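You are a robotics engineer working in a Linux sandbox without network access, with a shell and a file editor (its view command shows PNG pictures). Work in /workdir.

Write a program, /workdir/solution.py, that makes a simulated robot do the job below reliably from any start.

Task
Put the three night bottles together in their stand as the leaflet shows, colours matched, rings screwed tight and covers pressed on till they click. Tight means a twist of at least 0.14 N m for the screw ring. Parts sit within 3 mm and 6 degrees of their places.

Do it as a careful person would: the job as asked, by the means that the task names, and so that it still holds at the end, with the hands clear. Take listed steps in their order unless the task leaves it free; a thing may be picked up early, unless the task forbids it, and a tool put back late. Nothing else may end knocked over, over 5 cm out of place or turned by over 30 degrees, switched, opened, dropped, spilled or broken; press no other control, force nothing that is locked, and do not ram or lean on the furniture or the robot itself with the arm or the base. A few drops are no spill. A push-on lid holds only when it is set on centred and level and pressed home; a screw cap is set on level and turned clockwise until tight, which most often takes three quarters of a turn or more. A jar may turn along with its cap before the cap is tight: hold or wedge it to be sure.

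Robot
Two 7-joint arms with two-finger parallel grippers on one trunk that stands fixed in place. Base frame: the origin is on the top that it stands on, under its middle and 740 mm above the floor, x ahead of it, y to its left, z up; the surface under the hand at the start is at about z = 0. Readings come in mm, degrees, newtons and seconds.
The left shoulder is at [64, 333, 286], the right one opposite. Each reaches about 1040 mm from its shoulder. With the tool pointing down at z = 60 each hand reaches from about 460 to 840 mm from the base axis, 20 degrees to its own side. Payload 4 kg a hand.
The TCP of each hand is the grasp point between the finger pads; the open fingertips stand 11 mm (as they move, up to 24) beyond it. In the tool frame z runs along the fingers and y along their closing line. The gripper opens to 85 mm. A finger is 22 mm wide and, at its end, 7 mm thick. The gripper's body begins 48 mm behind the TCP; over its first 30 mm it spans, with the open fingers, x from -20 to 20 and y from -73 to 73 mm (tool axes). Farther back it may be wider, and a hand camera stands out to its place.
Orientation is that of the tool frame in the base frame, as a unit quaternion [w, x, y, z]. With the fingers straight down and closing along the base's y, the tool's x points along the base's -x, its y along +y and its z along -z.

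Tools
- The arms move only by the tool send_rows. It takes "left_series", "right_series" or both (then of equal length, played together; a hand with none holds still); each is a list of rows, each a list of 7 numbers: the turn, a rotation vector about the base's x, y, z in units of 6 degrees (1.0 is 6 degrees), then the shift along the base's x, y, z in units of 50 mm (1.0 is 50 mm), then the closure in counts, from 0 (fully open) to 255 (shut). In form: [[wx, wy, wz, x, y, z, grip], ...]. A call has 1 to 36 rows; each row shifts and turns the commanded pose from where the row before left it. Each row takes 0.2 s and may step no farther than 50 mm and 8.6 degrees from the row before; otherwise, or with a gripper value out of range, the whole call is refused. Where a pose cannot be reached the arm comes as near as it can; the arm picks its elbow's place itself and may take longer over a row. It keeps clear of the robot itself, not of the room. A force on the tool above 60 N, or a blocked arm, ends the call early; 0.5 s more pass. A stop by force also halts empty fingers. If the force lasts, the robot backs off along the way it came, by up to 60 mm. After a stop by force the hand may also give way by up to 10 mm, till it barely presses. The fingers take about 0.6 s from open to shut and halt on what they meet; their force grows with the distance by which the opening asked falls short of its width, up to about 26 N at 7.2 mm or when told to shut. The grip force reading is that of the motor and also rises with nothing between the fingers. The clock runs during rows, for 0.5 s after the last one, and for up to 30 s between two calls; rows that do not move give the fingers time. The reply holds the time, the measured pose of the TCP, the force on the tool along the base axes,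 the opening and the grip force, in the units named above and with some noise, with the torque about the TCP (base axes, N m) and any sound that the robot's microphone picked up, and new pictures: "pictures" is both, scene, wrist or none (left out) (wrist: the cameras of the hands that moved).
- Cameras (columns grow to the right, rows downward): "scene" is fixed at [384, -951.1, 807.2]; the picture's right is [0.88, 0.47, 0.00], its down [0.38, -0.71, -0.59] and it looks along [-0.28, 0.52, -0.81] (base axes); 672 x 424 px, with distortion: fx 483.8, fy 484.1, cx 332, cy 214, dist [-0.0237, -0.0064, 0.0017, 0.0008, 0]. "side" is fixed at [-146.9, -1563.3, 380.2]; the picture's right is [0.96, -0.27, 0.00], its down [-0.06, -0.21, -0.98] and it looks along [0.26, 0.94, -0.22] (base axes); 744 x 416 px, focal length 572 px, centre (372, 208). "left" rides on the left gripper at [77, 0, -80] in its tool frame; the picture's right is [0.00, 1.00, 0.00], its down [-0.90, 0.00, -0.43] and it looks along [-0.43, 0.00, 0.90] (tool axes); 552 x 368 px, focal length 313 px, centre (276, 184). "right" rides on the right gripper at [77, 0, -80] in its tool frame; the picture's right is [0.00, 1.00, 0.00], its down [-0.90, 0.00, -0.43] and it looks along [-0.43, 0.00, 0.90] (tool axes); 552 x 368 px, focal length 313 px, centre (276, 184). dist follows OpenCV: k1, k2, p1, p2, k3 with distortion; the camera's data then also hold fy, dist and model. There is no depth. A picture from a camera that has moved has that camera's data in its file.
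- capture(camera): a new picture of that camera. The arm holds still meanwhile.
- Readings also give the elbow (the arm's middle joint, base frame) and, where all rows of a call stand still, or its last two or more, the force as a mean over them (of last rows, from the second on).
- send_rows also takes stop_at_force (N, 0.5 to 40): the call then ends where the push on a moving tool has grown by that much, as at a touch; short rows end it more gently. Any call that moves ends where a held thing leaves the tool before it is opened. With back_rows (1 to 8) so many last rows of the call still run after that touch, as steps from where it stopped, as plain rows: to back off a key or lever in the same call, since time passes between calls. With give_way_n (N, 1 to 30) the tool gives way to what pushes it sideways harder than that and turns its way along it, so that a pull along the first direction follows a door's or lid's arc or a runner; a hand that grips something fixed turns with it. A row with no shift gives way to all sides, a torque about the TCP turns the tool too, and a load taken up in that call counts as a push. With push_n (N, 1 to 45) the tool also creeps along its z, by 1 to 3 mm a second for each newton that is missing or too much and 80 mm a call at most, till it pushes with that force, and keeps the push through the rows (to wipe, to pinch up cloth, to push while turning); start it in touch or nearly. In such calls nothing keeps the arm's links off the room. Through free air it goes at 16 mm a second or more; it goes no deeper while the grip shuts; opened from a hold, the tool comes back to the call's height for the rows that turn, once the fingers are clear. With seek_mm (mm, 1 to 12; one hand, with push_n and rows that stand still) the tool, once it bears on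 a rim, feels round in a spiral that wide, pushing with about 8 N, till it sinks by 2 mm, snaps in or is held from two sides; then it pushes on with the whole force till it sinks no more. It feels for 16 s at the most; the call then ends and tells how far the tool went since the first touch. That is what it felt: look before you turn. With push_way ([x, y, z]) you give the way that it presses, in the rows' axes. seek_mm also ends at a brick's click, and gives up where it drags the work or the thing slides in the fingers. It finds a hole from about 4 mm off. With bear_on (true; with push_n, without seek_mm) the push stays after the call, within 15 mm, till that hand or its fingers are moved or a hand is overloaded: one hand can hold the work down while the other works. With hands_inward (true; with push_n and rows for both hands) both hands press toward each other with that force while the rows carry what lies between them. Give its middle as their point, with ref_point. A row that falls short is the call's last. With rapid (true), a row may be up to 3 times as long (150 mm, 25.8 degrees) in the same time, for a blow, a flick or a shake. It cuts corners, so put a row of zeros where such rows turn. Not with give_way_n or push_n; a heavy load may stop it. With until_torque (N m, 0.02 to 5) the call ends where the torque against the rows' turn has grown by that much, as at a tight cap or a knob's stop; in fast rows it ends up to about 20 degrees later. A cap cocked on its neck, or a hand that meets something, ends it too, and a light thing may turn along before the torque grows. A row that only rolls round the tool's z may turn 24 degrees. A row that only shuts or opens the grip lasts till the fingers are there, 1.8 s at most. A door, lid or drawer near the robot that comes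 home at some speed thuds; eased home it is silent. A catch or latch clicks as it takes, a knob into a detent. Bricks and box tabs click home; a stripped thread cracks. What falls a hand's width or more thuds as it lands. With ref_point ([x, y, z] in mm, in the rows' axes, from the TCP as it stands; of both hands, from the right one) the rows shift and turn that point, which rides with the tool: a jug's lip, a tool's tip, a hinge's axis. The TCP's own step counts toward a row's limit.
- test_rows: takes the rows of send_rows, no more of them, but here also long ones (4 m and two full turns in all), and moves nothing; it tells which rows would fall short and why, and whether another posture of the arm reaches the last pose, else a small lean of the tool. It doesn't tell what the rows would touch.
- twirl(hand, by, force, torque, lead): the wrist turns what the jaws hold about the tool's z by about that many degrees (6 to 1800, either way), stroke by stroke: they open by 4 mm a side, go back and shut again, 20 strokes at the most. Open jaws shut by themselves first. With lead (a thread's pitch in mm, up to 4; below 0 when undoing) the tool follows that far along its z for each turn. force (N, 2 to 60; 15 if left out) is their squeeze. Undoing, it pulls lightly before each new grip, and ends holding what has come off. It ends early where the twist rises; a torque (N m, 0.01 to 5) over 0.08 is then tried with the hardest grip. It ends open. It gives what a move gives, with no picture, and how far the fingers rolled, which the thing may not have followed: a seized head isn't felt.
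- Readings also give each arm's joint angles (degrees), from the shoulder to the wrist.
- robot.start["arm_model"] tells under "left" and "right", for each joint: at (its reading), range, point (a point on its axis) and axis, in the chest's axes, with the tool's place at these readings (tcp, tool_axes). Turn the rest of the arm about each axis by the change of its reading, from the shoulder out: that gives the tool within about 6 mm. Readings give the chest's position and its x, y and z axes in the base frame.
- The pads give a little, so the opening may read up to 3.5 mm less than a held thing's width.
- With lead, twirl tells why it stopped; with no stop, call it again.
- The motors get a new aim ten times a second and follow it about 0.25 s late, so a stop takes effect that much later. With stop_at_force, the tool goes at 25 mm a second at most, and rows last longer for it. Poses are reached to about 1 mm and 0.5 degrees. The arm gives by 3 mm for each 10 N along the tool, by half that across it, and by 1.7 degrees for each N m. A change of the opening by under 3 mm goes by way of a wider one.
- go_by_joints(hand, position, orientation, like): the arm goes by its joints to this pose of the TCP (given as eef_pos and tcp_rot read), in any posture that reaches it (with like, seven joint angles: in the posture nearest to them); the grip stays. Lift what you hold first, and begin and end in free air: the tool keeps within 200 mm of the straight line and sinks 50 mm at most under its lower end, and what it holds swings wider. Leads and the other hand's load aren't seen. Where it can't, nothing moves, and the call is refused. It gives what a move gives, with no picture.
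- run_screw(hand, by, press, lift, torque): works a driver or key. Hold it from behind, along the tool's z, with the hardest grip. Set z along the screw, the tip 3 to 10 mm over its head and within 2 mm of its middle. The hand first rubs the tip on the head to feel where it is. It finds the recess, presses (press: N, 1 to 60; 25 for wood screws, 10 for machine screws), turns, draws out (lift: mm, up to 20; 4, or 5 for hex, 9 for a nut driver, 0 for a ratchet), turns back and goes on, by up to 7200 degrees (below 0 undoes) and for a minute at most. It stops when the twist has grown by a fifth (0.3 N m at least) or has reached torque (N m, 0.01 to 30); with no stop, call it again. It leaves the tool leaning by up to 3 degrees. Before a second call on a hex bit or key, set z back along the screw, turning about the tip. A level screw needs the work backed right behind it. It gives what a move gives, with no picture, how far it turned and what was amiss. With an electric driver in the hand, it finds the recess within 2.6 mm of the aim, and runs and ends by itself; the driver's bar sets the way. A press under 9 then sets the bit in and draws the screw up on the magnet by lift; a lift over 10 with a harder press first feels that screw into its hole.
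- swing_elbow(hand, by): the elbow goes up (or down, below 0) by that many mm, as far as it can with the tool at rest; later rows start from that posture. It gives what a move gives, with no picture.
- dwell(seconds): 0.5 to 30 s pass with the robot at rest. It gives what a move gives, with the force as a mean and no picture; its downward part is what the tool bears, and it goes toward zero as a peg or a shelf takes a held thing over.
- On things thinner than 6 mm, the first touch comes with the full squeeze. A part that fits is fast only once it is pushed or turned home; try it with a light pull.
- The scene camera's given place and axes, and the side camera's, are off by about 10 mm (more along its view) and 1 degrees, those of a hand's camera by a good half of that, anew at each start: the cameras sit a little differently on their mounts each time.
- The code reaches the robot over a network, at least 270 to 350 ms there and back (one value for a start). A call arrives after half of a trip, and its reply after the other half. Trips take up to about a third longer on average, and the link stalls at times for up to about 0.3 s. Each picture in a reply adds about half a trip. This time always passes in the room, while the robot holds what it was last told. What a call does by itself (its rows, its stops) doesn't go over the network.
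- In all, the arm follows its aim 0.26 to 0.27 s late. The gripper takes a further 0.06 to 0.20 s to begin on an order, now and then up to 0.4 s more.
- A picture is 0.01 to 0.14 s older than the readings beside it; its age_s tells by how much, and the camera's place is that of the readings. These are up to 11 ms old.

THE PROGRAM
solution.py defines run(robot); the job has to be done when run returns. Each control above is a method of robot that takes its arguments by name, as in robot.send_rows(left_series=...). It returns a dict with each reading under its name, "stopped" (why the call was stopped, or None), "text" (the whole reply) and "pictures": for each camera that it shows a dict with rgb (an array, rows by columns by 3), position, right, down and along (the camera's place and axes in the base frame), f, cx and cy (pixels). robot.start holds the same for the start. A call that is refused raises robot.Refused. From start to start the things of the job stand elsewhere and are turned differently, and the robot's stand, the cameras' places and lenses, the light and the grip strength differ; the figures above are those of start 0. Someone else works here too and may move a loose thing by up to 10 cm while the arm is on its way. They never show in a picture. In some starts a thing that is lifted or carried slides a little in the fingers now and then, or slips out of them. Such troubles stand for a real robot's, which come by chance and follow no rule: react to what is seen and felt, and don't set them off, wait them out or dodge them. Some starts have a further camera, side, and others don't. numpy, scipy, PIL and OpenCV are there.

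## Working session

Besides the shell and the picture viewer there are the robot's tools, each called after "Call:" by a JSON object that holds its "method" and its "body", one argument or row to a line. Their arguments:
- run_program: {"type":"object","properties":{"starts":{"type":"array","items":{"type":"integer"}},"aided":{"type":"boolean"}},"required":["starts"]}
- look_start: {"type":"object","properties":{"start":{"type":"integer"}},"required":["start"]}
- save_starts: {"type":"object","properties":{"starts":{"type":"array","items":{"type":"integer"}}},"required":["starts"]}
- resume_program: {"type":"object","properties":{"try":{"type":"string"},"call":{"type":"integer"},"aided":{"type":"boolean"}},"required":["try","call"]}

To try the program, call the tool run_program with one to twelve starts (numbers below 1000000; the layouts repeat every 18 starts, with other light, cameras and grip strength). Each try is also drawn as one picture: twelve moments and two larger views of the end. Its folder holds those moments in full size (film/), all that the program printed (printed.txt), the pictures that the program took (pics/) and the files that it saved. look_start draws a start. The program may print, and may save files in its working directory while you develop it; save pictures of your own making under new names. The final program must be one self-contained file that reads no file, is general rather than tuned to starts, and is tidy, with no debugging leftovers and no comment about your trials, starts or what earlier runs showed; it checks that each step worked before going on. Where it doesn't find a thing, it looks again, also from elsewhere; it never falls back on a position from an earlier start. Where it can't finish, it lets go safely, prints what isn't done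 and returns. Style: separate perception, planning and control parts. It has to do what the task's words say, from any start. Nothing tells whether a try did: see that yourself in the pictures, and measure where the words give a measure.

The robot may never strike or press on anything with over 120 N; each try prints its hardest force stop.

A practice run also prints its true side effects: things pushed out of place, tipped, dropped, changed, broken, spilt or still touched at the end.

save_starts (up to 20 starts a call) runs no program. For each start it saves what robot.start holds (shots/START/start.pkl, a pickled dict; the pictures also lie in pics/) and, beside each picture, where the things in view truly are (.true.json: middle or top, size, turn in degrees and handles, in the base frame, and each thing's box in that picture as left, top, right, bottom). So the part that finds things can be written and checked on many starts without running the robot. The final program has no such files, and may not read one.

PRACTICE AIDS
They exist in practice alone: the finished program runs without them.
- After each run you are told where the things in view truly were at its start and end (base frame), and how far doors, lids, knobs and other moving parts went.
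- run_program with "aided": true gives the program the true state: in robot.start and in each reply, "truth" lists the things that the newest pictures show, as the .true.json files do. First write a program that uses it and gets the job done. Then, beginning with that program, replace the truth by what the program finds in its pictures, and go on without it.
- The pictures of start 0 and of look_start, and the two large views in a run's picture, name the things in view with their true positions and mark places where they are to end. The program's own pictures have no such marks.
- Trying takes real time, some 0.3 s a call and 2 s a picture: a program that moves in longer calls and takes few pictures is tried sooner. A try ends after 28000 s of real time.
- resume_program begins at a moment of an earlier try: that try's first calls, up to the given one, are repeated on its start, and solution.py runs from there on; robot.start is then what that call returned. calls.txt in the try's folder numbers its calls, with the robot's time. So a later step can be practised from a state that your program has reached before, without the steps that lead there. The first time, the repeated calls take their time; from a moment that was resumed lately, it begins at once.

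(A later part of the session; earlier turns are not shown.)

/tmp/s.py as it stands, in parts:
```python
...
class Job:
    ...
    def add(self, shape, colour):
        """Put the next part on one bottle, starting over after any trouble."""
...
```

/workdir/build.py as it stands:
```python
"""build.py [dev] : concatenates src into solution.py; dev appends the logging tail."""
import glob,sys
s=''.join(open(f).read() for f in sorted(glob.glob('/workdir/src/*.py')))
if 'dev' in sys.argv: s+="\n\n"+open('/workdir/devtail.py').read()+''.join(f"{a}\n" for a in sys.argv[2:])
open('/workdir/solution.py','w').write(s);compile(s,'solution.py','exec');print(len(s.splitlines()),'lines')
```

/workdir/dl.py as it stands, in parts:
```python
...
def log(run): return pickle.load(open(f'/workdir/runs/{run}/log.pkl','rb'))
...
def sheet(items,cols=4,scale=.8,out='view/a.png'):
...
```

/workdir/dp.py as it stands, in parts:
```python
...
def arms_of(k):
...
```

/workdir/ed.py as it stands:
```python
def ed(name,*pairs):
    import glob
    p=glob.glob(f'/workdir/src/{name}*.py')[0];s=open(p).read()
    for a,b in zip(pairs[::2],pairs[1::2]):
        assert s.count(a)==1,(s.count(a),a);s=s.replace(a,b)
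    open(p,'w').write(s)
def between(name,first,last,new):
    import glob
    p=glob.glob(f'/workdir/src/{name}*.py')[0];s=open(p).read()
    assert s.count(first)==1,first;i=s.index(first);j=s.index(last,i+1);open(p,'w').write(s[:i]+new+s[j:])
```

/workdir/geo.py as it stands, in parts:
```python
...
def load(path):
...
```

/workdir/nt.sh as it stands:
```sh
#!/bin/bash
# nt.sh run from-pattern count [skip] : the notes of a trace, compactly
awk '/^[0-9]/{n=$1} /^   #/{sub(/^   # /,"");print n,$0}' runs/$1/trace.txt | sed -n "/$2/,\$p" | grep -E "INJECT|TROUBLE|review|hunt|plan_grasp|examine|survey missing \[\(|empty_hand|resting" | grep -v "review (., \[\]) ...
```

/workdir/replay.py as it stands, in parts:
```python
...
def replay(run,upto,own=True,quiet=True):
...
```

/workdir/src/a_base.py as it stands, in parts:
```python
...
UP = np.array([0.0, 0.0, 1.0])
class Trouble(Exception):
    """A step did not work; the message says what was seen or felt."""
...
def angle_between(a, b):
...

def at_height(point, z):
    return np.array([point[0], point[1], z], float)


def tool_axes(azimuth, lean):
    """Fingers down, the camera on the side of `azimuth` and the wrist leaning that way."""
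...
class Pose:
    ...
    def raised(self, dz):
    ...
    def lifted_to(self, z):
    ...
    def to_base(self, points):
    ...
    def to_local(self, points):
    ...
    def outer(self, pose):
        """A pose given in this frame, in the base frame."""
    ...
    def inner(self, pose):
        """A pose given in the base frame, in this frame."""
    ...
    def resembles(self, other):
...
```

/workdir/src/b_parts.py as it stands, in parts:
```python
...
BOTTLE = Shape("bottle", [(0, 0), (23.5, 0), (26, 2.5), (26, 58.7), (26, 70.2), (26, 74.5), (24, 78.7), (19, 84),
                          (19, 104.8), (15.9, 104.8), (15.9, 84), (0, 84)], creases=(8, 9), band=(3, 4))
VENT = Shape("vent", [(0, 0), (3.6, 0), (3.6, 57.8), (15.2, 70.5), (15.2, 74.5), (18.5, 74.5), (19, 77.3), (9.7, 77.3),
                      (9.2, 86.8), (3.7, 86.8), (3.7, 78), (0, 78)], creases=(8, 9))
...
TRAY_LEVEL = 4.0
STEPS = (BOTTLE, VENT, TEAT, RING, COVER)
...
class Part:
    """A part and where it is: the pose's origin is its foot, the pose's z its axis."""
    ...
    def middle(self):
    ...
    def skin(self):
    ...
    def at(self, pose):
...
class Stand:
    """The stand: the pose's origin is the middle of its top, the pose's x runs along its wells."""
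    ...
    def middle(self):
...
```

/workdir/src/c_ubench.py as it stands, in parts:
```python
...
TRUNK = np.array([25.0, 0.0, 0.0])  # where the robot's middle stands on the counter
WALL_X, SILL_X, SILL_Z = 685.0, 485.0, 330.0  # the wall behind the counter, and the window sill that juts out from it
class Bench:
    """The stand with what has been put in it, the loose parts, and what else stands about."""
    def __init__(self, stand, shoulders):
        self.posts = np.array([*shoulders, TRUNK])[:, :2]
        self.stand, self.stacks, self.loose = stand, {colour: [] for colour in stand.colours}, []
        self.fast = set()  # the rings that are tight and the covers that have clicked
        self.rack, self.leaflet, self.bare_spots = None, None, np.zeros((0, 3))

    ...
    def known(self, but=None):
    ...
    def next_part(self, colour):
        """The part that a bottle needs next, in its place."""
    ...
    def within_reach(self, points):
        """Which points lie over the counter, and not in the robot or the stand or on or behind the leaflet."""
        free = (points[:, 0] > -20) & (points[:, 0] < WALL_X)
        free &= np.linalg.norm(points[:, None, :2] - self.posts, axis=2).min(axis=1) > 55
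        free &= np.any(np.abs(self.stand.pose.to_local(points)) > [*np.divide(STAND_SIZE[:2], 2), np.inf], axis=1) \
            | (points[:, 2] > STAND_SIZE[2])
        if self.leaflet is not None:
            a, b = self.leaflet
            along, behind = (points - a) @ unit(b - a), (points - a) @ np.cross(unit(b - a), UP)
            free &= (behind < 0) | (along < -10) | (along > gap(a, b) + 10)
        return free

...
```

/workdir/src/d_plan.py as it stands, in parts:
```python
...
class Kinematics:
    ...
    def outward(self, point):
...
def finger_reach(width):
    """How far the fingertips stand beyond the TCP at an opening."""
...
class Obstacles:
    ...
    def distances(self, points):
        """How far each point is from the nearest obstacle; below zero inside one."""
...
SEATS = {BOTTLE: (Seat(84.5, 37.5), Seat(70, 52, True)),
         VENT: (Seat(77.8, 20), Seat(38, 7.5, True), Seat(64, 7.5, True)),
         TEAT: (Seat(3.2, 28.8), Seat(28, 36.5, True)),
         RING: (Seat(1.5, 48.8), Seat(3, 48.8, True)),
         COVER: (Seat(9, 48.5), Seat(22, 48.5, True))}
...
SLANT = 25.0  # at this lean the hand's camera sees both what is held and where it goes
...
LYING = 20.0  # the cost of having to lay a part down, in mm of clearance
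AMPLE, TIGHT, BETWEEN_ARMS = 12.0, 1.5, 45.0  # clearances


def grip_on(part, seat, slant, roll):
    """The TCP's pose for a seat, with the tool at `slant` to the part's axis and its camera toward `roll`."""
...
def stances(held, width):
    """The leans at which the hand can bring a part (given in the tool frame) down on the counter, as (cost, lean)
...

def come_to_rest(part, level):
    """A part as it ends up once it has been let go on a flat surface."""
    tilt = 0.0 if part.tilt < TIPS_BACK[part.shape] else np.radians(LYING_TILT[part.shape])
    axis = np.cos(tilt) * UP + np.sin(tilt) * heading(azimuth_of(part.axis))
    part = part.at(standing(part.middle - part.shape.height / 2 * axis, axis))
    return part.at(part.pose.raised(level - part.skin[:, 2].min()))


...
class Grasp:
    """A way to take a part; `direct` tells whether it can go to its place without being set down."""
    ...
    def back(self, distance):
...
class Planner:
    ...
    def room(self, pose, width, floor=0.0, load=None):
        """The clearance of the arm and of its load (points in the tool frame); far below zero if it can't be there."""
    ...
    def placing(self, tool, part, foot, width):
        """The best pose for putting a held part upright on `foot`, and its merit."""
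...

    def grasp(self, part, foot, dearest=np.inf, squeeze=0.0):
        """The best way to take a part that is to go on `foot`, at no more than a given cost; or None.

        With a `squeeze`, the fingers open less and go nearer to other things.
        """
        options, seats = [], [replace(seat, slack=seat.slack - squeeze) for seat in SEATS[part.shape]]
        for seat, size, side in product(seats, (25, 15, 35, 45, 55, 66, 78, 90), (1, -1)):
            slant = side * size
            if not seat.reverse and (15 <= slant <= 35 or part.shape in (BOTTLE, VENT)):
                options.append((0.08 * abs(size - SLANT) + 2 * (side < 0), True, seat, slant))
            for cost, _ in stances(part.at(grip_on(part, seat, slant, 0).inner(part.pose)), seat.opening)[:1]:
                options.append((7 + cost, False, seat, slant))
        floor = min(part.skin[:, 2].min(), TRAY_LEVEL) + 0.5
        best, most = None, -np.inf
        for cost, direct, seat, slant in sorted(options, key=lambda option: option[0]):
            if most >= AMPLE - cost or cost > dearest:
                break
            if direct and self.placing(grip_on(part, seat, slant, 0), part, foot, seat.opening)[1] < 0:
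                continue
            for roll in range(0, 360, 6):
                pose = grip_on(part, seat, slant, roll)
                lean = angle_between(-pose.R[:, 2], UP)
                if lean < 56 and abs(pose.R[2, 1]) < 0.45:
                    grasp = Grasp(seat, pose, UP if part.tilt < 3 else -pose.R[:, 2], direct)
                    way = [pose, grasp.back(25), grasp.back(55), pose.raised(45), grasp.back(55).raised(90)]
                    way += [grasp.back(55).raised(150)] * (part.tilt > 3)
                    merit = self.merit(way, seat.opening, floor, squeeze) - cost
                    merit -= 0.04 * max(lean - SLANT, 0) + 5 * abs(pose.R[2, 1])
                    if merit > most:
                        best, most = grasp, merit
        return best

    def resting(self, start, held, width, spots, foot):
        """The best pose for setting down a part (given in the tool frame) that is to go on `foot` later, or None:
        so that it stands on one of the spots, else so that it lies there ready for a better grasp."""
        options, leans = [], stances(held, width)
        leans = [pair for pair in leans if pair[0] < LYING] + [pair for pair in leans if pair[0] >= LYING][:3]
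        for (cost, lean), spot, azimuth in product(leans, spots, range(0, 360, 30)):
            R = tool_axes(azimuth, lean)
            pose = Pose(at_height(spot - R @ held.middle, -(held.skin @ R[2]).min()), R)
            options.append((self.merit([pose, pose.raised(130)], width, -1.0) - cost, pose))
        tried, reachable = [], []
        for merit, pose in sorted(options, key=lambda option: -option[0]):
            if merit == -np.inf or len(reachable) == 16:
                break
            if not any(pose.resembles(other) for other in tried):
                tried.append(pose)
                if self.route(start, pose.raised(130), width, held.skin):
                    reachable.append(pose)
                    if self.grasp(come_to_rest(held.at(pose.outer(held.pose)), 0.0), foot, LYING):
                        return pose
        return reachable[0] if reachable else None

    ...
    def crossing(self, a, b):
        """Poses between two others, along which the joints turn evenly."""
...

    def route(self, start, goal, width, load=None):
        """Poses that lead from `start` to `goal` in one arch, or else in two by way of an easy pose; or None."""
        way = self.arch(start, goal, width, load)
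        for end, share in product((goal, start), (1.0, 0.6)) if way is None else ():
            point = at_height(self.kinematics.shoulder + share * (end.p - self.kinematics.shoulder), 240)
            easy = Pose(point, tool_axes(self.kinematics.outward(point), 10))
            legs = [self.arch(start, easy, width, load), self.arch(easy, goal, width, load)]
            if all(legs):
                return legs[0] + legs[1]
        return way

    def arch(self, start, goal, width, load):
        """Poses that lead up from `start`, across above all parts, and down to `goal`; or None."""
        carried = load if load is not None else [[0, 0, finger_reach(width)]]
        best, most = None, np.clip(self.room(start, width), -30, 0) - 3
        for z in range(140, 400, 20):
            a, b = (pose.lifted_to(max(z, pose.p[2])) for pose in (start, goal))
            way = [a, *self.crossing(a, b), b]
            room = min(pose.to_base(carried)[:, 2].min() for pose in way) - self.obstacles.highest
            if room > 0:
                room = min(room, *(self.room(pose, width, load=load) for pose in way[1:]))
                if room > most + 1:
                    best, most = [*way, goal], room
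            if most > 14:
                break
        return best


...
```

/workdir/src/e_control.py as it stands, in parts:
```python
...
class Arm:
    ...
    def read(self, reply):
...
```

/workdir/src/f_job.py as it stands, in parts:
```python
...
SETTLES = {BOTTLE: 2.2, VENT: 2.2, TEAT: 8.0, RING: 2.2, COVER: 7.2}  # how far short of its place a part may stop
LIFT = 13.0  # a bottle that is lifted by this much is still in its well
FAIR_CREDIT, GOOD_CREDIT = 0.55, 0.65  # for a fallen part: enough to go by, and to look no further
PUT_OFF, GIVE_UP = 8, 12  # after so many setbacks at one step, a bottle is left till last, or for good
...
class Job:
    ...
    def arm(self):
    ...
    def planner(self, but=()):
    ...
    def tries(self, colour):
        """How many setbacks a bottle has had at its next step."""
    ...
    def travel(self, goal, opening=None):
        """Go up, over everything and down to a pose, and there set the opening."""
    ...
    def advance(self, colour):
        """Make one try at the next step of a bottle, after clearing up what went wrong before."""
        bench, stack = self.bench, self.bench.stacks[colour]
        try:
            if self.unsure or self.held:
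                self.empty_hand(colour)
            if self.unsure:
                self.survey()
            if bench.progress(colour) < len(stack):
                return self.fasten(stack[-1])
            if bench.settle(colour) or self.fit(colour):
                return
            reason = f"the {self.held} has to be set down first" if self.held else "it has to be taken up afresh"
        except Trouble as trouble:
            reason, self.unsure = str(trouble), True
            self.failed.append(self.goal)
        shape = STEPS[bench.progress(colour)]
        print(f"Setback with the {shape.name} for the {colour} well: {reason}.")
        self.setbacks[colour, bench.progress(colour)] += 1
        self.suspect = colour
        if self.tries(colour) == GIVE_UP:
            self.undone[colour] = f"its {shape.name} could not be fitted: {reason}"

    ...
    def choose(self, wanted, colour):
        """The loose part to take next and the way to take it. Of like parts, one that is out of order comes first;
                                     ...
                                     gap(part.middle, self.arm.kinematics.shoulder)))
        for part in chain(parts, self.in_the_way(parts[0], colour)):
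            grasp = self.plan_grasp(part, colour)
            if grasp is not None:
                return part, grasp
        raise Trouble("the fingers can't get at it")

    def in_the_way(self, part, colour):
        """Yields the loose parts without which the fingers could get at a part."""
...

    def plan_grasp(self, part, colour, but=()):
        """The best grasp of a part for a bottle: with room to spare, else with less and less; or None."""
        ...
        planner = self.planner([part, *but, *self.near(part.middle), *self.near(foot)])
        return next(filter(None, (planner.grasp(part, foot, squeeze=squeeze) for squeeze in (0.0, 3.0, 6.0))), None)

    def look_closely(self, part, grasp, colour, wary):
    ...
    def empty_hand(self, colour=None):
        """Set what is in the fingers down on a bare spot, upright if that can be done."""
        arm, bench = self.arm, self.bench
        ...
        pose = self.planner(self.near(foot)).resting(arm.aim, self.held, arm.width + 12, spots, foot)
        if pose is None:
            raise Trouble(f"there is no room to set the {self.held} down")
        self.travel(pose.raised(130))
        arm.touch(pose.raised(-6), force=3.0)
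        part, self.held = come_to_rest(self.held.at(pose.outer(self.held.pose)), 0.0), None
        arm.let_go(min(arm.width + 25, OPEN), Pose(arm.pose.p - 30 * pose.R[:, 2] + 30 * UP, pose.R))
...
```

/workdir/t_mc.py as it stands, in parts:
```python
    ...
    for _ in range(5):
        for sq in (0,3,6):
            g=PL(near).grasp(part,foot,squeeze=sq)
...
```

View /workdir/runs/026_start7/film.png

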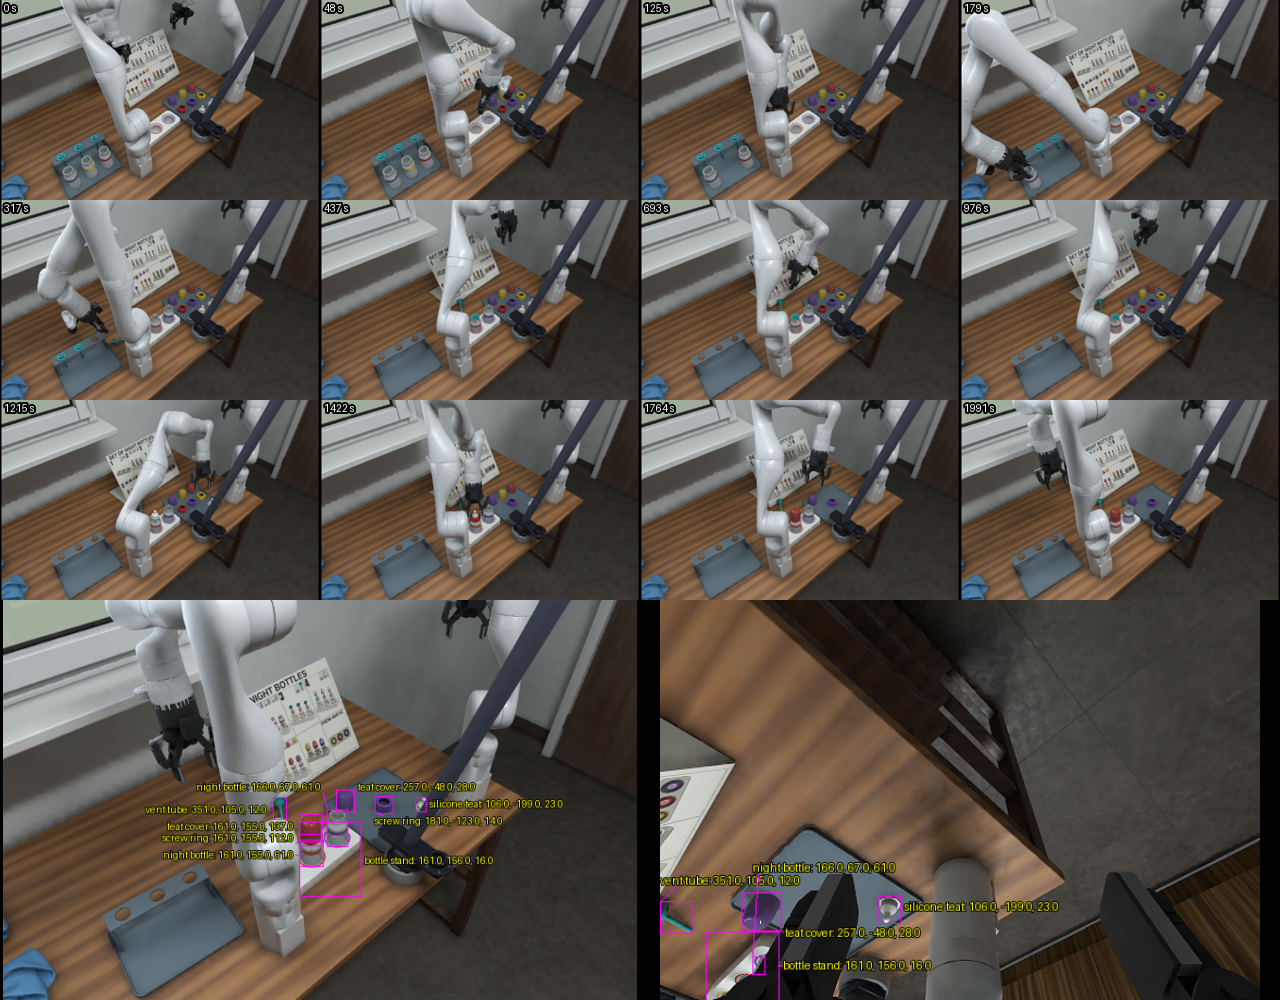

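```bash
cd /workdir && cat > dump.py <<'EOF'
"""dump.py run call : saves the job's state at a call, for state.py"""
import sys,pickle,replay
run,n=sys.argv[1],int(sys.argv[2]);j,G=replay.replay(run,n);b=j.bench;f=lambda p:p and (p.shape.name,p.colour,p.pose.p,p.pose.R)
pickle.dump((b.leaflet,b.bare_spots,b.rack,b.stand.colours,b.stand.pose.p,b.stand.pose.R,[f(p) for p in b.loose],{c:[f(p) for p in s] for c,s in b.stacks.items()},f(j.held),j.arm.aim.p,j.arm.aim.R,j.arm.width,j.arms[1].q,[(p.p,p.R) for p in j.failed]),open(f'view/state_{run}_{n}.pkl','wb'))
EOF
cat > state.py <<'EOF'
from dp import *
exec(open('/workdir/src/e_control.py').read());exec(open('/workdir/src/f_job.py').read())
class A:pass
def state(run,n):
    lf,sp,rack,cs,p,R,lo,st,held,ap,aR,w,q,fl=pickle.load(open(f'/workdir/view/state_{run}_{n}.pkl','rb'));B=Bench(Stand(cs,Pose(p,R)),[[64,333,0],[64,-333,0]]);B.leaflet,B.bare_spots,B.rack=lf,sp,rack
    N={s.name:s for s in STEPS};mk=lambda t:t and Part(N[t[0]],t[1],Pose(t[2],t[3]));B.loose=[mk(t) for t in lo];B.stacks={c:[mk(t) for t in s] for c,s in st.items()}
    K,_=arms_of(int(run.split('start')[1])%18);j=Job.__new__(Job);j.bench=B;j.failed=[Pose(*x) for x in fl];j.arms=[A(),A()];j.held=mk(held)
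    for a,k in zip(j.arms,K):a.kinematics=k;a.q=q
    j.arm.aim=j.arm.pose=Pose(ap,aR);j.arm.width=w;return j
EOF
./nt.sh 026_start15 "INJECT drop" 14; tail -4 runs/026_start15/trace.txt | cut -c1-200; wc -l runs/026_start15/printed.txt; tail -3 runs/026_start15/printed.txt; grep "survey missing" runs/026_start7/trace.txt | head -1 | cut -c1-200
python3 dump.py 026_start7 202 >/dev/null
```

```text
36 INJECT drop ('carry', 'bottle', 0, 0.6) yellow bottle [203.5 -122.6 240.7]
38 TROUBLE hover the held thing left the tool
79 hunt ['yellow bottle [147.6 -181.7 25.6] 90', 'red bottle [84.5 -60.1 32.2] 106']
79 G True low=84.5 az=-178 lean=47 slant=45
79 TROUBLE look_closely there is no free way for the arm
119 hunt ['yellow bottle [147.6 -181.7 25.6] 91', 'red bottle [84.1 -61. 32. ] 105']
119 G True low=84.5 az=-178 lean=47 slant=45
133 examine True yellow bottle err=[-1. 0.8 -0.8] tilt=89.5/90
137 TROUBLE hover there is no free way for the arm
137 TROUBLE empty_hand there is no room to set the yellow bottle down
137 TROUBLE empty_hand there is no room to set the yellow bottle down
137 TROUBLE empty_hand there is no room to set the yellow bottle down
137 TROUBLE empty_hand there is no room to set the yellow bottle down
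137 TROUBLE empty_hand there is no room to set the yellow bottle down
   # ===== bottle purple
   # TROUBLE empty_hand there is no room to set the yellow bottle down
   # TROUBLE empty_hand there is no room to set the yellow bottle down
   # TROUBLE empty_hand there is no room to set the yellow bottle down
29 runs/026_start15/printed.txt
Not done: the yellow bottle, as time cap.
Not done: the red bottle, as time cap.
sim 396 calls 138 real 3931 MB 293
   # survey missing [] leaflet [array([ 422.9, -279.4,    0. ]), array([383.4, 176.1,   0. ])] spots 66 shift [-3.1 -2.6 -6.2]
```

```bash
cd /workdir && python3 dump.py 026_start15 136 >/dev/null; cat > /tmp/a.py <<'EOF'
import sys;sys.path.insert(0,'/workdir')
from state import *
j=state('026_start15',136);P=j.planner();s=j.arm.aim.raised(13);w=j.arm.width
print('held',j.held,'highest',P.obstacles.highest)
for z in (s.p[2],100,140,180,220,260):print(why(P,s.lifted_to(z),w),'load z',s.lifted_to(z).to_base(j.held.skin)[:,2].min().round())
e=Pose(at_height(s.p,240),tool_axes(P.kinematics.outward(s.p),10));print('easy',why(P,e,w))
for z in (160,240):
    a,b=s.lifted_to(z),e.lifted_to(max(z,240));way=[a,*P.crossing(a,b),b];print(z,np.round([P.room(x,w,load=j.held.skin) for x in way]));r=[P.room(x,w) for x in way];print(why(P,way[int(np.argmin(r))],w))
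t=time.time();print(P.route(s,Pose(np.array([300,-300,300.]),tool_axes(0,8)),w,j.held.skin),time.time()-t)
j=state('026_start7',202);B=j.bench;v=[p for p in B.loose if p.shape is VENT][0];print('vent',v.pose.p,v.axis,B.leaflet)
P=j.planner([v]);print('dist',P.obstacles.distances(v.skin).min())
for seat in SEATS[VENT]:
  for sl in (90,78,66,55,-90,-78,-66,-55):
    best=None
    for roll in range(0,360,6):
        pose=grip_on(v,seat,sl,roll);lean=angle_between(-pose.R[:,2],UP)
        if lean<56 and abs(pose.R[2,1])<.45:
            g=Grasp(seat,pose,-pose.R[:,2],False);r=[P.room(x,seat.opening,.5) for x in (pose,g.back(25),g.back(55),pose.raised(45),g.back(55).raised(90),g.back(55).raised(150))]
            if best is None or min(r)>min(best[0]):best=(r,pose)
    if best:print(seat.low,sl,np.round(best[0]),why(P,best[1],seat.opening)[:60],why(P,best[1],seat.opening).split('room')[1],len(stances(v.at(grip_on(v,seat,sl,0).inner(v.pose)),seat.opening)))
EOF
python3 /tmp/a.py
```

```text
held yellow bottle highest 108.8
p=[  92.86 -182.4    58.6 ] az=-178 lean=46 q=[135.  44.  -0. 141.  39.  41.  12.] margin=4 room=5 at [-147. -122.  587.   54.] load z 25.0
p=[  92.86 -182.4   100.  ] az=-178 lean=46 q=[135.  35.  -0. 141.  33.  49.  20.] margin=4 room=17 at [-126. -144.  316.   54.] load z 66.0
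p=[  92.86 -182.4   140.  ] az=-178 lean=46 q=[135.  27.  -0. 140.  29.  57.  26.] margin=5 room=17 at [-126. -144.  356.   54.] load z 106.0
p=[  92.86 -182.4   180.  ] az=-178 lean=46 q=[135.  19.  -0. 137.  27.  66.  31.] margin=8 room=17 at [-126. -144.  396.   54.] load z 146.0
p=[  92.86 -182.4   220.  ] az=-178 lean=46 q=[135.  12.  -0. 134.  25.  75.  36.] margin=11 room=17 at [-126. -144.  436.   54.] load z 186.0
p=[  92.86 -182.4   260.  ] az=-178 lean=46 q=[135.   6.  -0. 130.  24.  84.  40.] margin=15 room=17 at [-126. -144.  476.   54.] load z 226.0
easy p=[  92.86 -182.4   240.  ] az=77 lean=10 q=[ 77.  -9.  -0. 129.   0.  70.   0.] margin=16 room=51 at [  87. -210.  338.   20.]
160 [ 17. -22. -29.  -1.  -5.   2.]
p=[  94.08 -198.19  192.  ] az=140 lean=32 q=[112.   8.  -0. 134.  16.  67.  18.] margin=11 room=-29 at [-35. -94. 453.  54.]
240 [ 17. -16. -19.   7. -10.   2.]
p=[  93.19 -206.48  240.  ] az=142 lean=31 q=[112.   0.  -0. 130.  15.  78.  24.] margin=15 room=-19 at [ -31. -104.  504.   54.]
None 2.6743037700653076
vent [ 313.84  126.88    4.21] [ 0.83 -0.52  0.19] [array([ 422.91, -279.38,    0.  ]), array([ 383.38,  176.09,    0.  ])]
dist 0.5182289943128353
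77.8 90 [-5. 14. 36. 16. 42. 46.] p=[ 380.99   75.8    36.86] az=153 lean=27 q=[  59.   41.    =-5 at [ 402.   93.   30.    4.] 29
77.8 78 [-7.  8. 27. 14. 38. 40.] p=[ 385.27   73.7    36.69] az=153 lean=24 q=[  54.   44.    =-7 at [ 403.   93.   28.    4.] 30
77.8 66 [-9.  2. 16. 12. 35. 36.] p=[ 389.31   72.19   35.59] az=153 lean=27 q=[  51.   50.    =-9 at [ 404.   94.   26.    4.] 32
77.8 55 [-25. -18. -23. -14. -23. -23.] p=[ 392.63   71.37   33.86] az=153 lean=33 q=[  47.   56.    =-25 at [ 448.   11.   95.   20.] 34
77.8 -90 [-5. 14. 36. 16. 42. 46.] p=[ 380.99   75.8    36.86] az=-27 lean=27 q=[ 59.  41.   0. =-5 at [ 402.   93.   30.    4.] 32
77.8 -78 [-7.  8. 27. 14. 38. 38.] p=[ 385.27   73.7    36.69] az=-27 lean=24 q=[ 54.  44.   0. =-7 at [ 403.   93.   28.    4.] 33
77.8 -66 [-32. -20.  -6. -10.  19.  12.] p=[ 389.31   72.19   35.59] az=-27 lean=27 q=[ 51.  50.   0. =-32 at [463.  -0. 104.  19.] 35
77.8 -55 [-57. -50. -41. -36. -23. -26.] p=[ 392.63   71.37   33.86] az=-27 lean=33 q=[ 47.  56.   0. =-57 at [ 481.    1.   84.   19.] 35
38 90 [-99. -99.  42. -99.  52.  54.] p=[ 341.13  107.08   28.88] az=-31 lean=13 q=[ 47.  34.   0. =23 at [ 358.  115.   13.    4.] 33
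38 78 [-99. -99. -99. -99.  54.  55.] p=[ 337.5   109.54   26.79] az=-31 lean=24 q=[  50.   37.    =24 at [ 357.  115.   13.    4.] 33
38 66 [-99. -99. -99. -99. -99. -99.] p=[ 334.65  111.65   23.94] az=-31 lean=36 q=[  55.   49.    =25 at [ 357.  115.   14.    4.] 32
38 55 [-99. -99. -99. -99. -99. -99.] p=[ 332.82  113.19   20.82] az=-31 lean=47 q=[  61.   73.    =-1 at [ 200.  173.  158.   48.] 29
38 -90 [-99.  33.  35.  37.  44.  50.] p=[ 338.53  102.4    27.37] az=153 lean=27 q=[  62.   40.    =25 at [ 228.   73.  137.   25.] 33
38 -78 [-99.   5.   6.  29.  47.  53.] p=[ 335.07  105.18   25.38] az=153 lean=34 q=[  68.   42.    =5 at [ 206.   95.  117.   25.] 32
38 -66 [-99. -99. -99. -99. -99.  53.] p=[ 332.54  107.84   22.72] az=153 lean=43 q=[  75.   51.    =-3 at [ 189.  117.   91.   25.] 32
38 -55 [-99. -99. -99. -99. -99. -99.] p=[ 331.08  110.07   19.82] az=153 lean=52 q=[ 81.  65.   0. =-23 at [ 181.  135.   64.   25.] 30
64 90 [-99. -99. -99. -99.  53.  55.] p=[ 319.57  120.7    23.83] az=-31 lean=13 q=[  48.   34.    =37 at [ 122.  261.  426.   54.] 27
64 78 [-99. -99. -99. -99.  55.  54.] p=[ 315.94  123.17   21.74] az=-31 lean=24 q=[  52.   38.    =34 at [ 239.  158.  103.   20.] 24
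64 66 [-99. -99. -99. -99. -99. -99.] p=[ 313.09  125.27   18.89] az=-31 lean=36 q=[  59.   55.    =9 at [ 231.  157.  140.   48.] 27
64 55 [-99. -99. -99. -99. -99. -99.] p=[ 311.26  126.81   15.77] az=-31 lean=47 q=[  67.   85.    =-13 at [ 212.  172.  119.   48.] 28
64 -90 [-99.  14.  18.  24.  46.  51.] p=[ 316.96  116.02   22.32] az=153 lean=27 q=[  64.   40.    =8 at [ 206.   87.  132.   25.] 29
64 -78 [-99. -14. -19.   5.  48.  53.] p=[ 313.51  118.8    20.34] az=153 lean=34 q=[  71.   43.    =-2 at [ 204.  151.   67.   19.] 28
64 -66 [-99. -99. -99. -99. -99.  48.] p=[ 310.97  121.47   17.67] az=153 lean=43 q=[  79.   53.    =-26 at [ 168.  130.   86.   25.] 30
64 -55 [-99. -99. -99. -99. -99. -99.] p=[ 309.52  123.69   14.77] az=153 lean=52 q=[ 88.  69.   0. =-33 at [ 153.  141.  138.   48.] 32
```

```bash
cd /workdir && cat > /tmp/a.py <<'EOF'
import sys;sys.path.insert(0,'/workdir')
from state import *
j=state('026_start7',202);B=j.bench;v=[p for p in B.loose if p.shape is VENT][0]
P=j.planner([v]);seat=SEATS[VENT][1];w=seat.opening
print(P.kinematics.limits.T)
for sl in (90,-90,78):
    for roll in range(0,360,12):
        pose=grip_on(v,seat,sl,roll);lean=angle_between(-pose.R[:,2],UP)
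        if lean<56 and abs(pose.R[2,1])<.45:
            tips=pose.to_base([(x,y*(w/2+7),finger_reach(w)) for x in(-11,11) for y in(-1,1)])
            print(sl,roll,why(P,pose,w)[27:].split(' at ')[0].replace('  ',' '),tips[:,2].min().round(1))
EOF
python3 /tmp/a.py
```

```text
[[-175. -126. -175.    2. -175. -117. -175.]
 [ 175.  126.  175.  145.  175.  117.  175.]]
90 0  az=-31 lean=13 q=[ 47. 34.  0. 133. 65. 10. -79.] margin=-5 room=23 2.0
90 12  az=-33 lean=12 q=[ 34. 33.  0. 135. -77.  5. 75.] margin=-10 room=22 2.5
90 24  az=-36 lean=20 q=[ 21. 36.  0. 133. -80. 19. 91.] margin=4 room=18 -0.6
90 348  az=-28 lean=22 q=[ 58. 37.  0. 128. 62. 25. -86.] margin=10 room=25 -1.1
-90 168  az=152 lean=22 q=[ 58.  37.  0. 128.  62.  25.  94.] margin=10 room=25 -1.1
-90 180  az=149 lean=13 q=[ 47.  34.  0. 133.  65.  11. 101.] margin=-4 room=24 2.0
-90 192  az=147 lean=12 q=[ 34.  33.  0. 135. -77.  5. -105.] margin=-10 room=22 2.5
-90 204  az=144 lean=20 q=[ 21. 36.  0. 133. -80. 19. -89.] margin=4 room=20 -0.6
78 0  az=-31 lean=24 q=[ 50.  37.  0. 145. 147.  25. -165.] margin=-37 room=24 -0.8
78 12  az=-33 lean=24 q=[ 34.  36.  0. 147. -171.  27. 169.] margin=-61 room=23 -0.3
78 24  az=-36 lean=29 q=[ 18.  39.  0. 146. -136.  32. 150.] margin=-26 room=22 -3.3
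78 348  az=-28 lean=30 q=[ 63.  40.  0. 140. 108.  30. -139.] margin=2 room=26 -3.8
```

```bash
cd /workdir && ./nt.sh 026_start6 "INJECT drop ('carry', 'teat'" 200 | grep -v "hunt \[\]\|nowhere\|missing" | cut -c1-130 | head -60 | grep -v "True [a-z]* \(ring\|cover\)\|G True"; python3 - <<'EOF'
from dl import *
L=log('026_start6');seen=set()
for e in L[236:1260]:
    for t in e['reply'].get('truth',[]) if e['name']=='capture' else []:
        if 'teat' in t['name'] and 'cover' not in t['name'] and t['centre'][2]<130:
            k=(tuple(np.round(np.array(t['centre'])/5)*5),t['tilt']//10)
            if k not in seen:seen.add(k);print(e['n'],t['centre'],t['tilt'])
print([e['n'] for e in L[236:312] if e['name']=='capture' and any('silicone' in t['name'] and t['centre'][2]<130 for t in e['reply']['truth'])])
EOF
```

```text
234 INJECT drop ('carry', 'teat', 2, 0.8) teat [219.8 -503.1 198.9]
236 TROUBLE hover the held thing left the tool
1204 hunt ['teat [200.8 -451.3 51.4] 168']
1204 G False low=28 az=-72 lean=43 slant=125
1211 examine True teat err=[1.4 -1.4 1.4] tilt=166.5/170
1256 hunt ['teat [393.4 5.2 10.4] 112']
1256 G False low=3.2 az=84 lean=22 slant=90
1264 examine True teat err=[0.7 -0.4 -0.9] tilt=111.4/112
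239 [200.0, -451.0, 51.0] 170
1225 [393.0, 5.0, 11.0] 112
[239, 241, 243, 245, 247, 250, 252, 254, 256, 259, 263, 268, 271, 274, 277, 279, 281, 283, 287, 289, 292, 294, 298, 300, 302, 304, 307, 309, 311]
```

```bash
cd /workdir && python3 -c "
from dl import *
r='026_start6'
sheet([(r,n) for n in (239,243,245,250,252,254,256,1211)],cols=3,scale=.8)"; awk '/^[0-9]/{n=$1} n>=1211 && n<=1226' runs/026_start6/trace.txt | cut -c1-170 | grep -v "^[0-9]* pic"; awk '/^[0-9]/{n=$1} n>=1264' runs/026_start6/trace.txt | cut -c1-170 | grep -v "^[0-9]* pic" | head -12
```

```text
   # examine True teat err=[ 1.4 -1.4  1.4] tilt=166.5/170
1212 [3284s/3579] pick send {'stop_at_force': 5.0} p=[203.9, -460.7, 93.1] F=[0.5, -1.2, 0.3] w=48.8 q3=10.7  
1213 [3286s/3581] pick send {'stop_at_force': 5.0} p=[202.1, -454.1, 83.3] F=[-0.1, -0.4, 0.5] w=48.8 q3=10.5  
1214 [3288s/3582] pick send  p=[202.2, -454.4, 83.6] F=[-0.2, 0.5, 0.5] w=36.5 q3=10.5  
1215 [3289s/3583] lift_free send  p=[202.5, -455.6, 96.5] F=[-0.1, 0.0, -0.4] w=36.5 q3=10.8  
   # lift_free True
   # ===== teat purple
1216 [3294s/3587] empty_hand send  p=[273.4, -431.3, 238.6] F=[-1.0, 0.6, 0.6] w=36.5 q3=2.5  
1217 [3297s/3589] empty_hand send  p=[336.0, -332.7, 238.8] F=[0.0, -0.1, -0.2] w=36.5 q3=-12.7  
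1218 [3300s/3591] empty_hand send  p=[372.7, -156.3, 239.4] F=[1.0, 0.2, -0.7] w=36.5 q3=-29.0  
1219 [3302s/3592] empty_hand send  p=[394.9, -16.2, 241.2] F=[0.3, -0.5, -0.6] w=36.5 q3=-38.3  
1220 [3304s/3593] empty_hand send  p=[393.6, -17.5, 160.3] F=[-0.7, -0.5, 0.1] w=36.5 q3=-35.0  
1221 [3305s/3594] empty_hand swin {'by': 32.40019545505186} p=[393.8, -17.3, 160.7] F=[-0.9, -1.0, -0.6] w=36.5 q3=-24.2  right hand out of reach, approached as far as th
1222 [3313s/3598] empty_hand send {'stop_at_force': 3.0} p=[394.2, -18.9, 31.9] F=[-0.4, 0.6, 0.3] w=36.5 q3=-18.8 stopped in row 34 (right hand): the force on the tool c
1223 [3315s/3599] empty_hand send  p=[393.5, -25.9, 92.4] F=[-0.1, -0.1, -0.3] w=62.2 q3=-21.8  
1224 [3321s/3602] survey send  p=[300.5, -19.6, 329.5] F=[-0.6, -0.3, -0.1] w=62.2 q3=-8.9  
1226 [3324s/3604] survey send  p=[299.4, -17.8, 330.9] F=[-0.6, 0.4, -0.4] w=62.2 q3=-10.9  
   # pin_down 0.87 (array([393.7,   4.5,  10. ]), 112)
   # examine True teat err=[ 0.7 -0.4 -0.9] tilt=111.4/112
1265 [3412s/3667] pick send {'stop_at_force': 5.0} p=[391.3, 8.8, 37.7] F=[-0.1, -0.1, 0.1] w=40.7 q3=-7.9  
1266 [3413s/3668] pick send {'stop_at_force': 5.0} p=[393.7, 7.1, 28.1] F=[-0.5, -0.3, 0.2] w=40.7 q3=-7.8  
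1267 [3415s/3670] pick send  p=[393.8, 7.2, 27.8] F=[0.3, -0.4, 0.5] w=28.7 q3=-7.8  
1268 [3416s/3671] lift_free send  p=[394.4, 7.0, 42.2] F=[-0.2, 0.0, 0.5] w=28.7 q3=-8.0  
   # lift_free True
1269 [3421s/3678] empty_hand send  p=[401.2, 3.2, 220.7] F=[0.2, 0.5, 0.4] w=28.7 q3=-3.5  
1270 [3423s/3680] empty_hand send  p=[415.6, 14.5, 221.2] F=[-0.8, -0.4, 0.4] w=28.7 q3=5.4  
1271 [3425s/3681] empty_hand send  p=[421.1, 44.3, 219.7] F=[0.8, 0.2, -0.1] w=28.7 q3=13.7  
1272 [3427s/3682] empty_hand send  p=[411.7, 96.8, 219.9] F=[-0.4, -0.1, -0.8] w=28.7 q3=22.7  
1273 [3429s/3684] empty_hand send  p=[378.3, 158.4, 220.5] F=[-1.3, 0.7, 0.2] w=28.7 q3=30.6  
```

View /workdir/view/a.png

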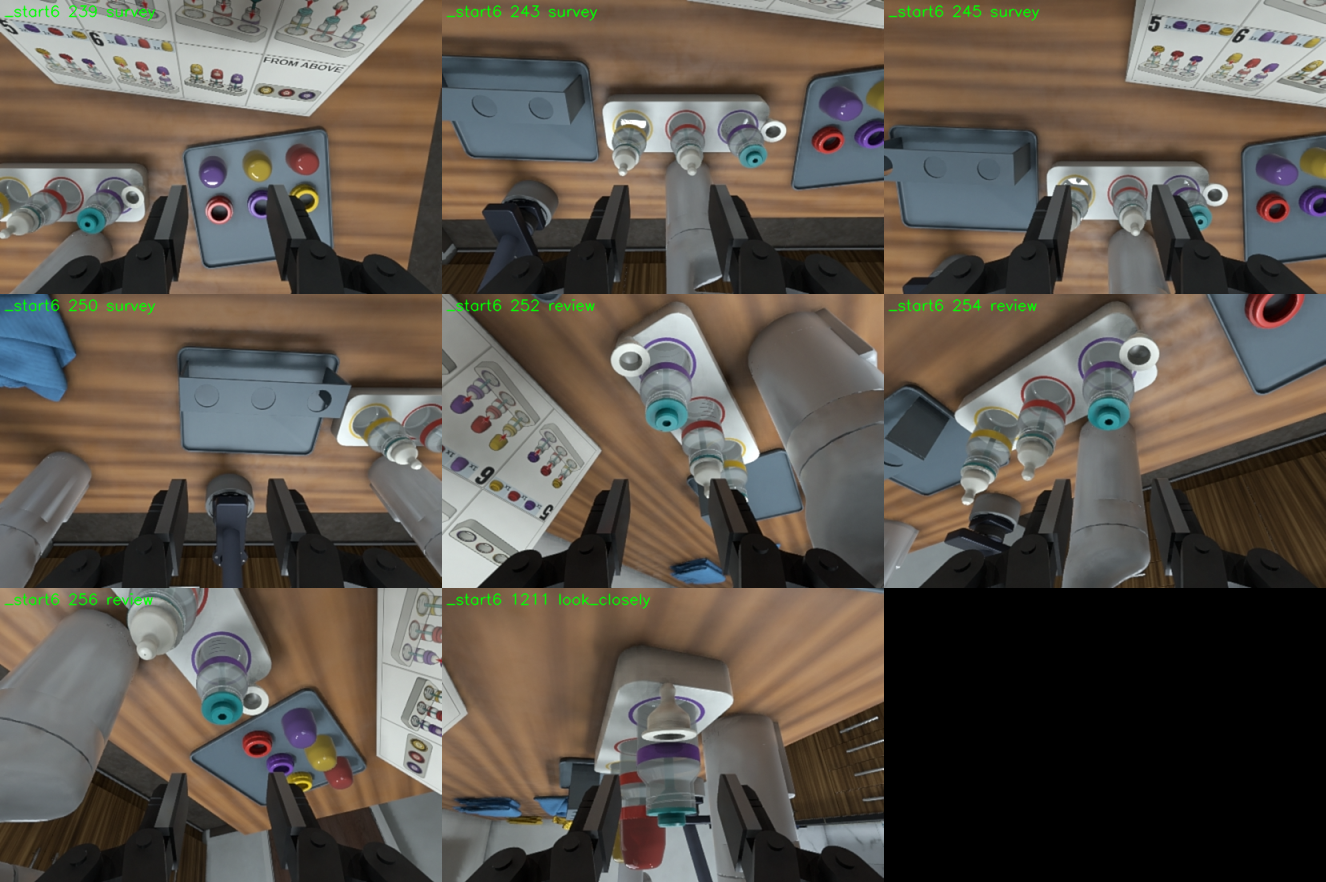

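```bash
cd /workdir && cat > /tmp/e4.py <<'EOF'
import sys; sys.path.insert(0,'/workdir')
from ed import ed,between
between('d_','    def grasp(self','    def resting(self','''    def grasp(self, part, foot, dearest=np.inf, squeeze=0.0):
        """The best way to take a part that is to go on `foot`, at no more than a given cost; or None.

        With a `squeeze`, the fingers open less and go nearer to other things.
        """
        best, most, dead_ends = None, -np.inf, []
        for cost, direct, seat, slant in holds(part, min(squeeze, 6.0)):
            if most >= AMPLE - cost or cost > dearest:
                break
            if direct and self.placing(grip_on(part, seat, slant, 0), part, foot, seat.opening)[1] < 0:
                continue
            for merit, grasp in self.grasps_round(part, seat, slant, direct, squeeze):
                if merit - cost > most and not any(grasp.pose.resembles(other) for other in dead_ends):
                    if self.has_way_out(grasp, part):
                        best, most = grasp, merit - cost
                    else:
                        dead_ends.append(grasp.pose)
        return best

    def grasps_round(self, part, seat, slant, direct, squeeze):
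        """The grasps of a part by one seat and slant from all round its axis, as (merit, grasp), the best first."""
        floor, found = min(part.skin[:, 2].min(), TRAY_LEVEL) + 0.5 - 0.4 * squeeze, []
        for roll in range(0, 360, 6):
            pose = grip_on(part, seat, slant, roll)
            lean, slope = angle_between(-pose.R[:, 2], UP), abs(pose.R[2, 1])
            if lean < 56 and slope < 0.45:
                grasp = Grasp(seat, pose, UP if part.tilt < 3 else -pose.R[:, 2], direct)
                way = [pose, grasp.back(25), grasp.back(55), pose.raised(45), grasp.back(55).raised(90)]
                way += [grasp.back(55).raised(150)] * (part.tilt > 3)
                merit = self.merit(way, seat.opening, floor, squeeze)
                found.append((merit - 0.04 * max(lean - SLANT, 0) - 5 * slope, grasp))
        return sorted(found, key=lambda pair: -pair[0])

    def has_way_out(self, grasp, part):
        """Tells if the hand can get away with a part once it has taken it."""
        start, load = grasp.pose.raised(LIFT), grasp.pose.to_local(part.skin)
        return any(self.arch(start, easy, grasp.seat.width, load) for easy in self.easy_poses(start))

''')
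between('d_','    def route(self','    def arch(self','''    def easy_poses(self, pose):
        """Poses that the arm takes with ease: above another one, and part of the way there."""
        shoulder, azimuth = self.kinematics.shoulder, self.kinematics.outward(pose.p)
        return [Pose(at_height(shoulder + share * (pose.p - shoulder), 240), tool_axes(azimuth, 10))
                for share in (1.0, 0.6)]

    def route(self, start, goal, width, load=None):
        """Poses that lead from `start` to `goal` in one arch, or else in two by way of an easy pose; or None."""
        way = self.arch(start, goal, width, load)
        for easy in self.easy_poses(goal) + self.easy_poses(start) if way is None else ():
            first = self.arch(start, easy, width, load)
            second = first and self.arch(easy, goal, width, load)
            if second:
                return first + second
        return way

''')
ed('d_','''def come_to_rest(''','''def holds(part, narrowing):
    """The ways to hold a part, as (cost, whether it can go straight to its place, seat, slant), the cheapest first."""
    options, seats = [], [replace(seat, slack=seat.slack - narrowing) for seat in SEATS[part.shape]]
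    for seat, size, side in product(seats, (25, 15, 35, 45, 55, 66, 78, 90), (1, -1)):
        slant = side * size
        if not seat.reverse and (15 <= slant <= 35 or part.shape in (BOTTLE, VENT)):
            options.append((0.08 * abs(size - SLANT) + 2 * (side < 0), True, seat, slant))
        for cost, _ in stances(part.at(grip_on(part, seat, slant, 0).inner(part.pose)), seat.opening)[:1]:
            options.append((7 + cost, False, seat, slant))
    return sorted(options, key=lambda option: option[0])


def come_to_rest(''',
'if merit == -np.inf or len(reachable) == 16:','if merit == -np.inf or len(reachable) == 16 or len(tried) == 28:',
'AMPLE, TIGHT, BETWEEN_ARMS = 12.0, 1.5, 45.0  # clearances\n','AMPLE, TIGHT, BETWEEN_ARMS = 12.0, 1.5, 45.0  # clearances\nLIFT = 13.0  # the first lift of a part; a bottle that is lifted by this much is still in its well\n')
ed('f_','LIFT = 13.0  # a bottle that is lifted by this much is still in its well\n','',
'''        return next(filter(None, (planner.grasp(part, foot, squeeze=squeeze) for squeeze in (0.0, 3.0, 6.0))), None)
''','''        return next(filter(None, (planner.grasp(part, foot, squeeze=squeeze) for squeeze in squeezes)), None)
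''',
'def plan_grasp(self, part, colour, but=()):','def plan_grasp(self, part, colour, but=(), squeezes=(0.0, 3.0, 6.0)):',
'''        for part in chain(parts, self.in_the_way(parts[0], colour)):
            grasp = self.plan_grasp(part, colour)
            if grasp is not None:
                return part, grasp
''','''        for part in chain(parts, self.in_the_way(parts[0], colour)):
            grasp = self.plan_grasp(part, colour)
            if grasp is not None:
                return part, grasp
''',
'if self.tries(colour) == GIVE_UP:','if self.tries(colour) >= (GIVE_UP if self.unsure else 2 * GIVE_UP):',
'''        if pose is None:
            raise Trouble(f"there is no room to set the {self.held} down")
        self.travel(pose.raised(130))
''','''        if pose is None:
            pose, self.unsure = arm.aim.raised(-arm.aim.to_base(self.held.skin)[:, 2].min()), True
        else:
            self.travel(pose.raised(130))
''',
'"""Set what is in the fingers down on a bare spot, upright if that can be done."""','"""Set what is in the fingers down: on a bare spot and upright if that can be done, else right below."""')
ed('f_','def plan_grasp(self, part, colour, but=(), squeezes=(0.0, 3.0, 6.0)):','def plan_grasp(self, part, colour, but=()):',
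'''        return next(filter(None, (planner.grasp(part, foot, squeeze=squeeze) for squeeze in squeezes)), None)
''','''        squeezes = (0.0, 3.0, 6.0, 10.0)[:3 + (self.tries(colour) > 1)]
        return next(filter(None, (planner.grasp(part, foot, squeeze=squeeze) for squeeze in squeezes)), None)
''')
ed('c_u','''        """Which points lie over the counter, and not in the robot or the stand or on or behind the leaflet."""
        free = (points[:, 0] > -20) & (points[:, 0] < WALL_X)
        free &= np.linalg.norm(points[:, None, :2] - self.posts, axis=2).min(axis=1) > 55
''','''        """Which points lie over the counter, and not in mid-air, the robot or the stand, or on or behind the leaflet."""
        props = [part.middle for part in self.known()]
        if self.rack is not None:
            props += [self.rack[0] + along * self.rack[1][:, 0] for along in (-75, 0, 75)]
        free = (points[:, 0] > -20) & (points[:, 0] < WALL_X) & (nearest(points, self.posts) > 55)
        free &= (points[:, 2] < 75) | (nearest(points, props) < 65)
''','np.array([*shoulders, TRUNK])[:, :2]','[*shoulders, TRUNK]')
ed('a_','''def at_height(''','''def nearest(points, others):
    """For each of some points, its distance from the nearest of others as seen from above."""
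    return np.linalg.norm(points[:, None, :2] - np.asarray(others)[:, :2], axis=2).min(axis=1)


def at_height(''')
EOF
python3 /tmp/e4.py && python3 build.py && python3 dump.py 026_start15 78 >/dev/null; sed -i 's/j.arm.aim=j.arm.pose/j.setbacks=Counter();j.arm.aim=j.arm.pose/' state.py; cat > /tmp/a.py <<'EOF'
import sys;sys.path.insert(0,'/workdir')
from state import *
def show(j,c):
    t=time.time()
    try:part,g=j.choose(j.bench.next_part(c),c);print(part,part.middle,g.direct,g.seat,round(g.pose.azimuth),round(angle_between(-g.pose.R[:,2],UP)),round(time.time()-t,1))
    except Trouble as e:print(e,time.time()-t)
j=state('026_start7',202);show(j,'purple')
j=state('026_start15',136);h=j.held;j.bench.loose.append(h.at(j.arm.aim.outer(h.pose)));print([(str(p),p.middle.round()) for p in j.bench.loose if p.shape is BOTTLE]);show(j,'yellow');show(j,'red');j.setbacks['yellow',0]=3;show(j,'yellow')
EOF
python3 /tmp/a.py
```

```text
2018 lines
vent [ 349.83  104.14   12.64] False Seat(low=38, width=7.5, reverse=True, slack=9.0) -30 17 6.1
[('purple bottle', array([ 152.,   49.,   56.])), ('red bottle', array([ 84., -61.,  32.])), ('yellow bottle', array([ 148., -182.,   38.]))]
yellow bottle [ 148.11 -182.22   38.06] False Seat(low=84.5, width=37.5, reverse=False, slack=12.0) 2 18 3.9
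red bottle [ 84.1  -60.98  32.02] False Seat(low=70, width=52, reverse=True, slack=12.0) 139 6 2.3
yellow bottle [ 148.11 -182.22   38.06] False Seat(low=84.5, width=37.5, reverse=False, slack=12.0) 2 18 3.9
```

```bash
cd /workdir && (python3 t_plan.py $(seq 0 8) > /tmp/p3 2>&1 & python3 t_plan.py $(seq 9 17) > /tmp/p4 2>&1; wait; diff <(cat /tmp/p1 /tmp/p2 | sed 's/ [0-9]*$//') <(cat /tmp/p3 /tmp/p4| sed 's/ [0-9]*$//') | cut -c1-300; awk '{print $NF}' /tmp/p3 /tmp/p4 | xargs); sed -i 's/for sq in (0,3,6):/for sq in (0,3,6,10):/' t_mc.py; (timeout 420 python3 t_mc.py 31 16 bottle vent > /tmp/m1 2>&1 & timeout 420 python3 t_mc.py 32 10 teat ring cover > /tmp/m2 2>&1; wait; cat /tmp/m1 /tmp/m2)
```

```text
14 14 16 14 14 15 13 14 14 15 13 15 15 13 14 14 12 14
bottle 6 s: D35 lu8/82D25 lD-55 D55 D78 D45 D66 D45 r-90 D78 N(169,291,room11) D45 D78 r-66 D-90 lD-55
vent 4 s: D66 D78 D-35 D55 D78 D25 D66 D66 lD66 N(207,223,room2) D-55 lD78 D78 D55 D45 D78
teat 7 s: +lu32/-58D25 u32/46D25 lu28/-62D25 u28/-62D25 u32/-58D25 ++lu28/-62D25 u20/-58D25 u28/-62D25 u28/-62D25 lu28/-62D25
ring 5 s: u36/-54D25 u13/42D25 u28/38D25 R216 u12/-54D25 ++lu32/46D25 u13/42D25 u28/38D25 u44/46D25 u44/-58D25
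cover 4 s: u1/-54D25 u20/-58D25 v98N(98,-392,room24) u20/46D25 u1/-54D25 u1/-54D25 u8/-58D25 lu20/46D25 lu20/-58D25 u20/-58D25
```

```bash
cd /workdir && python3 build.py dev "$(cat inject.py)" "CAP=2700" "PLANS={15:[('carry','bottle',0,.6),('carry','ring',0,.5)],7:[('carry','vent',0,.75),('carry','cover',1,.7)],0:[('carry','bottle',1,.75),('carry','teat',1,.3)],4:[('carry','vent',2,.55),('carry','ring',2,.7)],12:[('carry','bottle',0,.4),('carry','cover',2,.25)],13:[('carry','teat',2,.6),('carry','cover',1,.8)],14:[('carry','bottle',2,.6),('carry','ring',1,.3)],2:[('carry','vent',0,.85),('carry','teat',0,.75)]}"
```

```text
2112 lines
```

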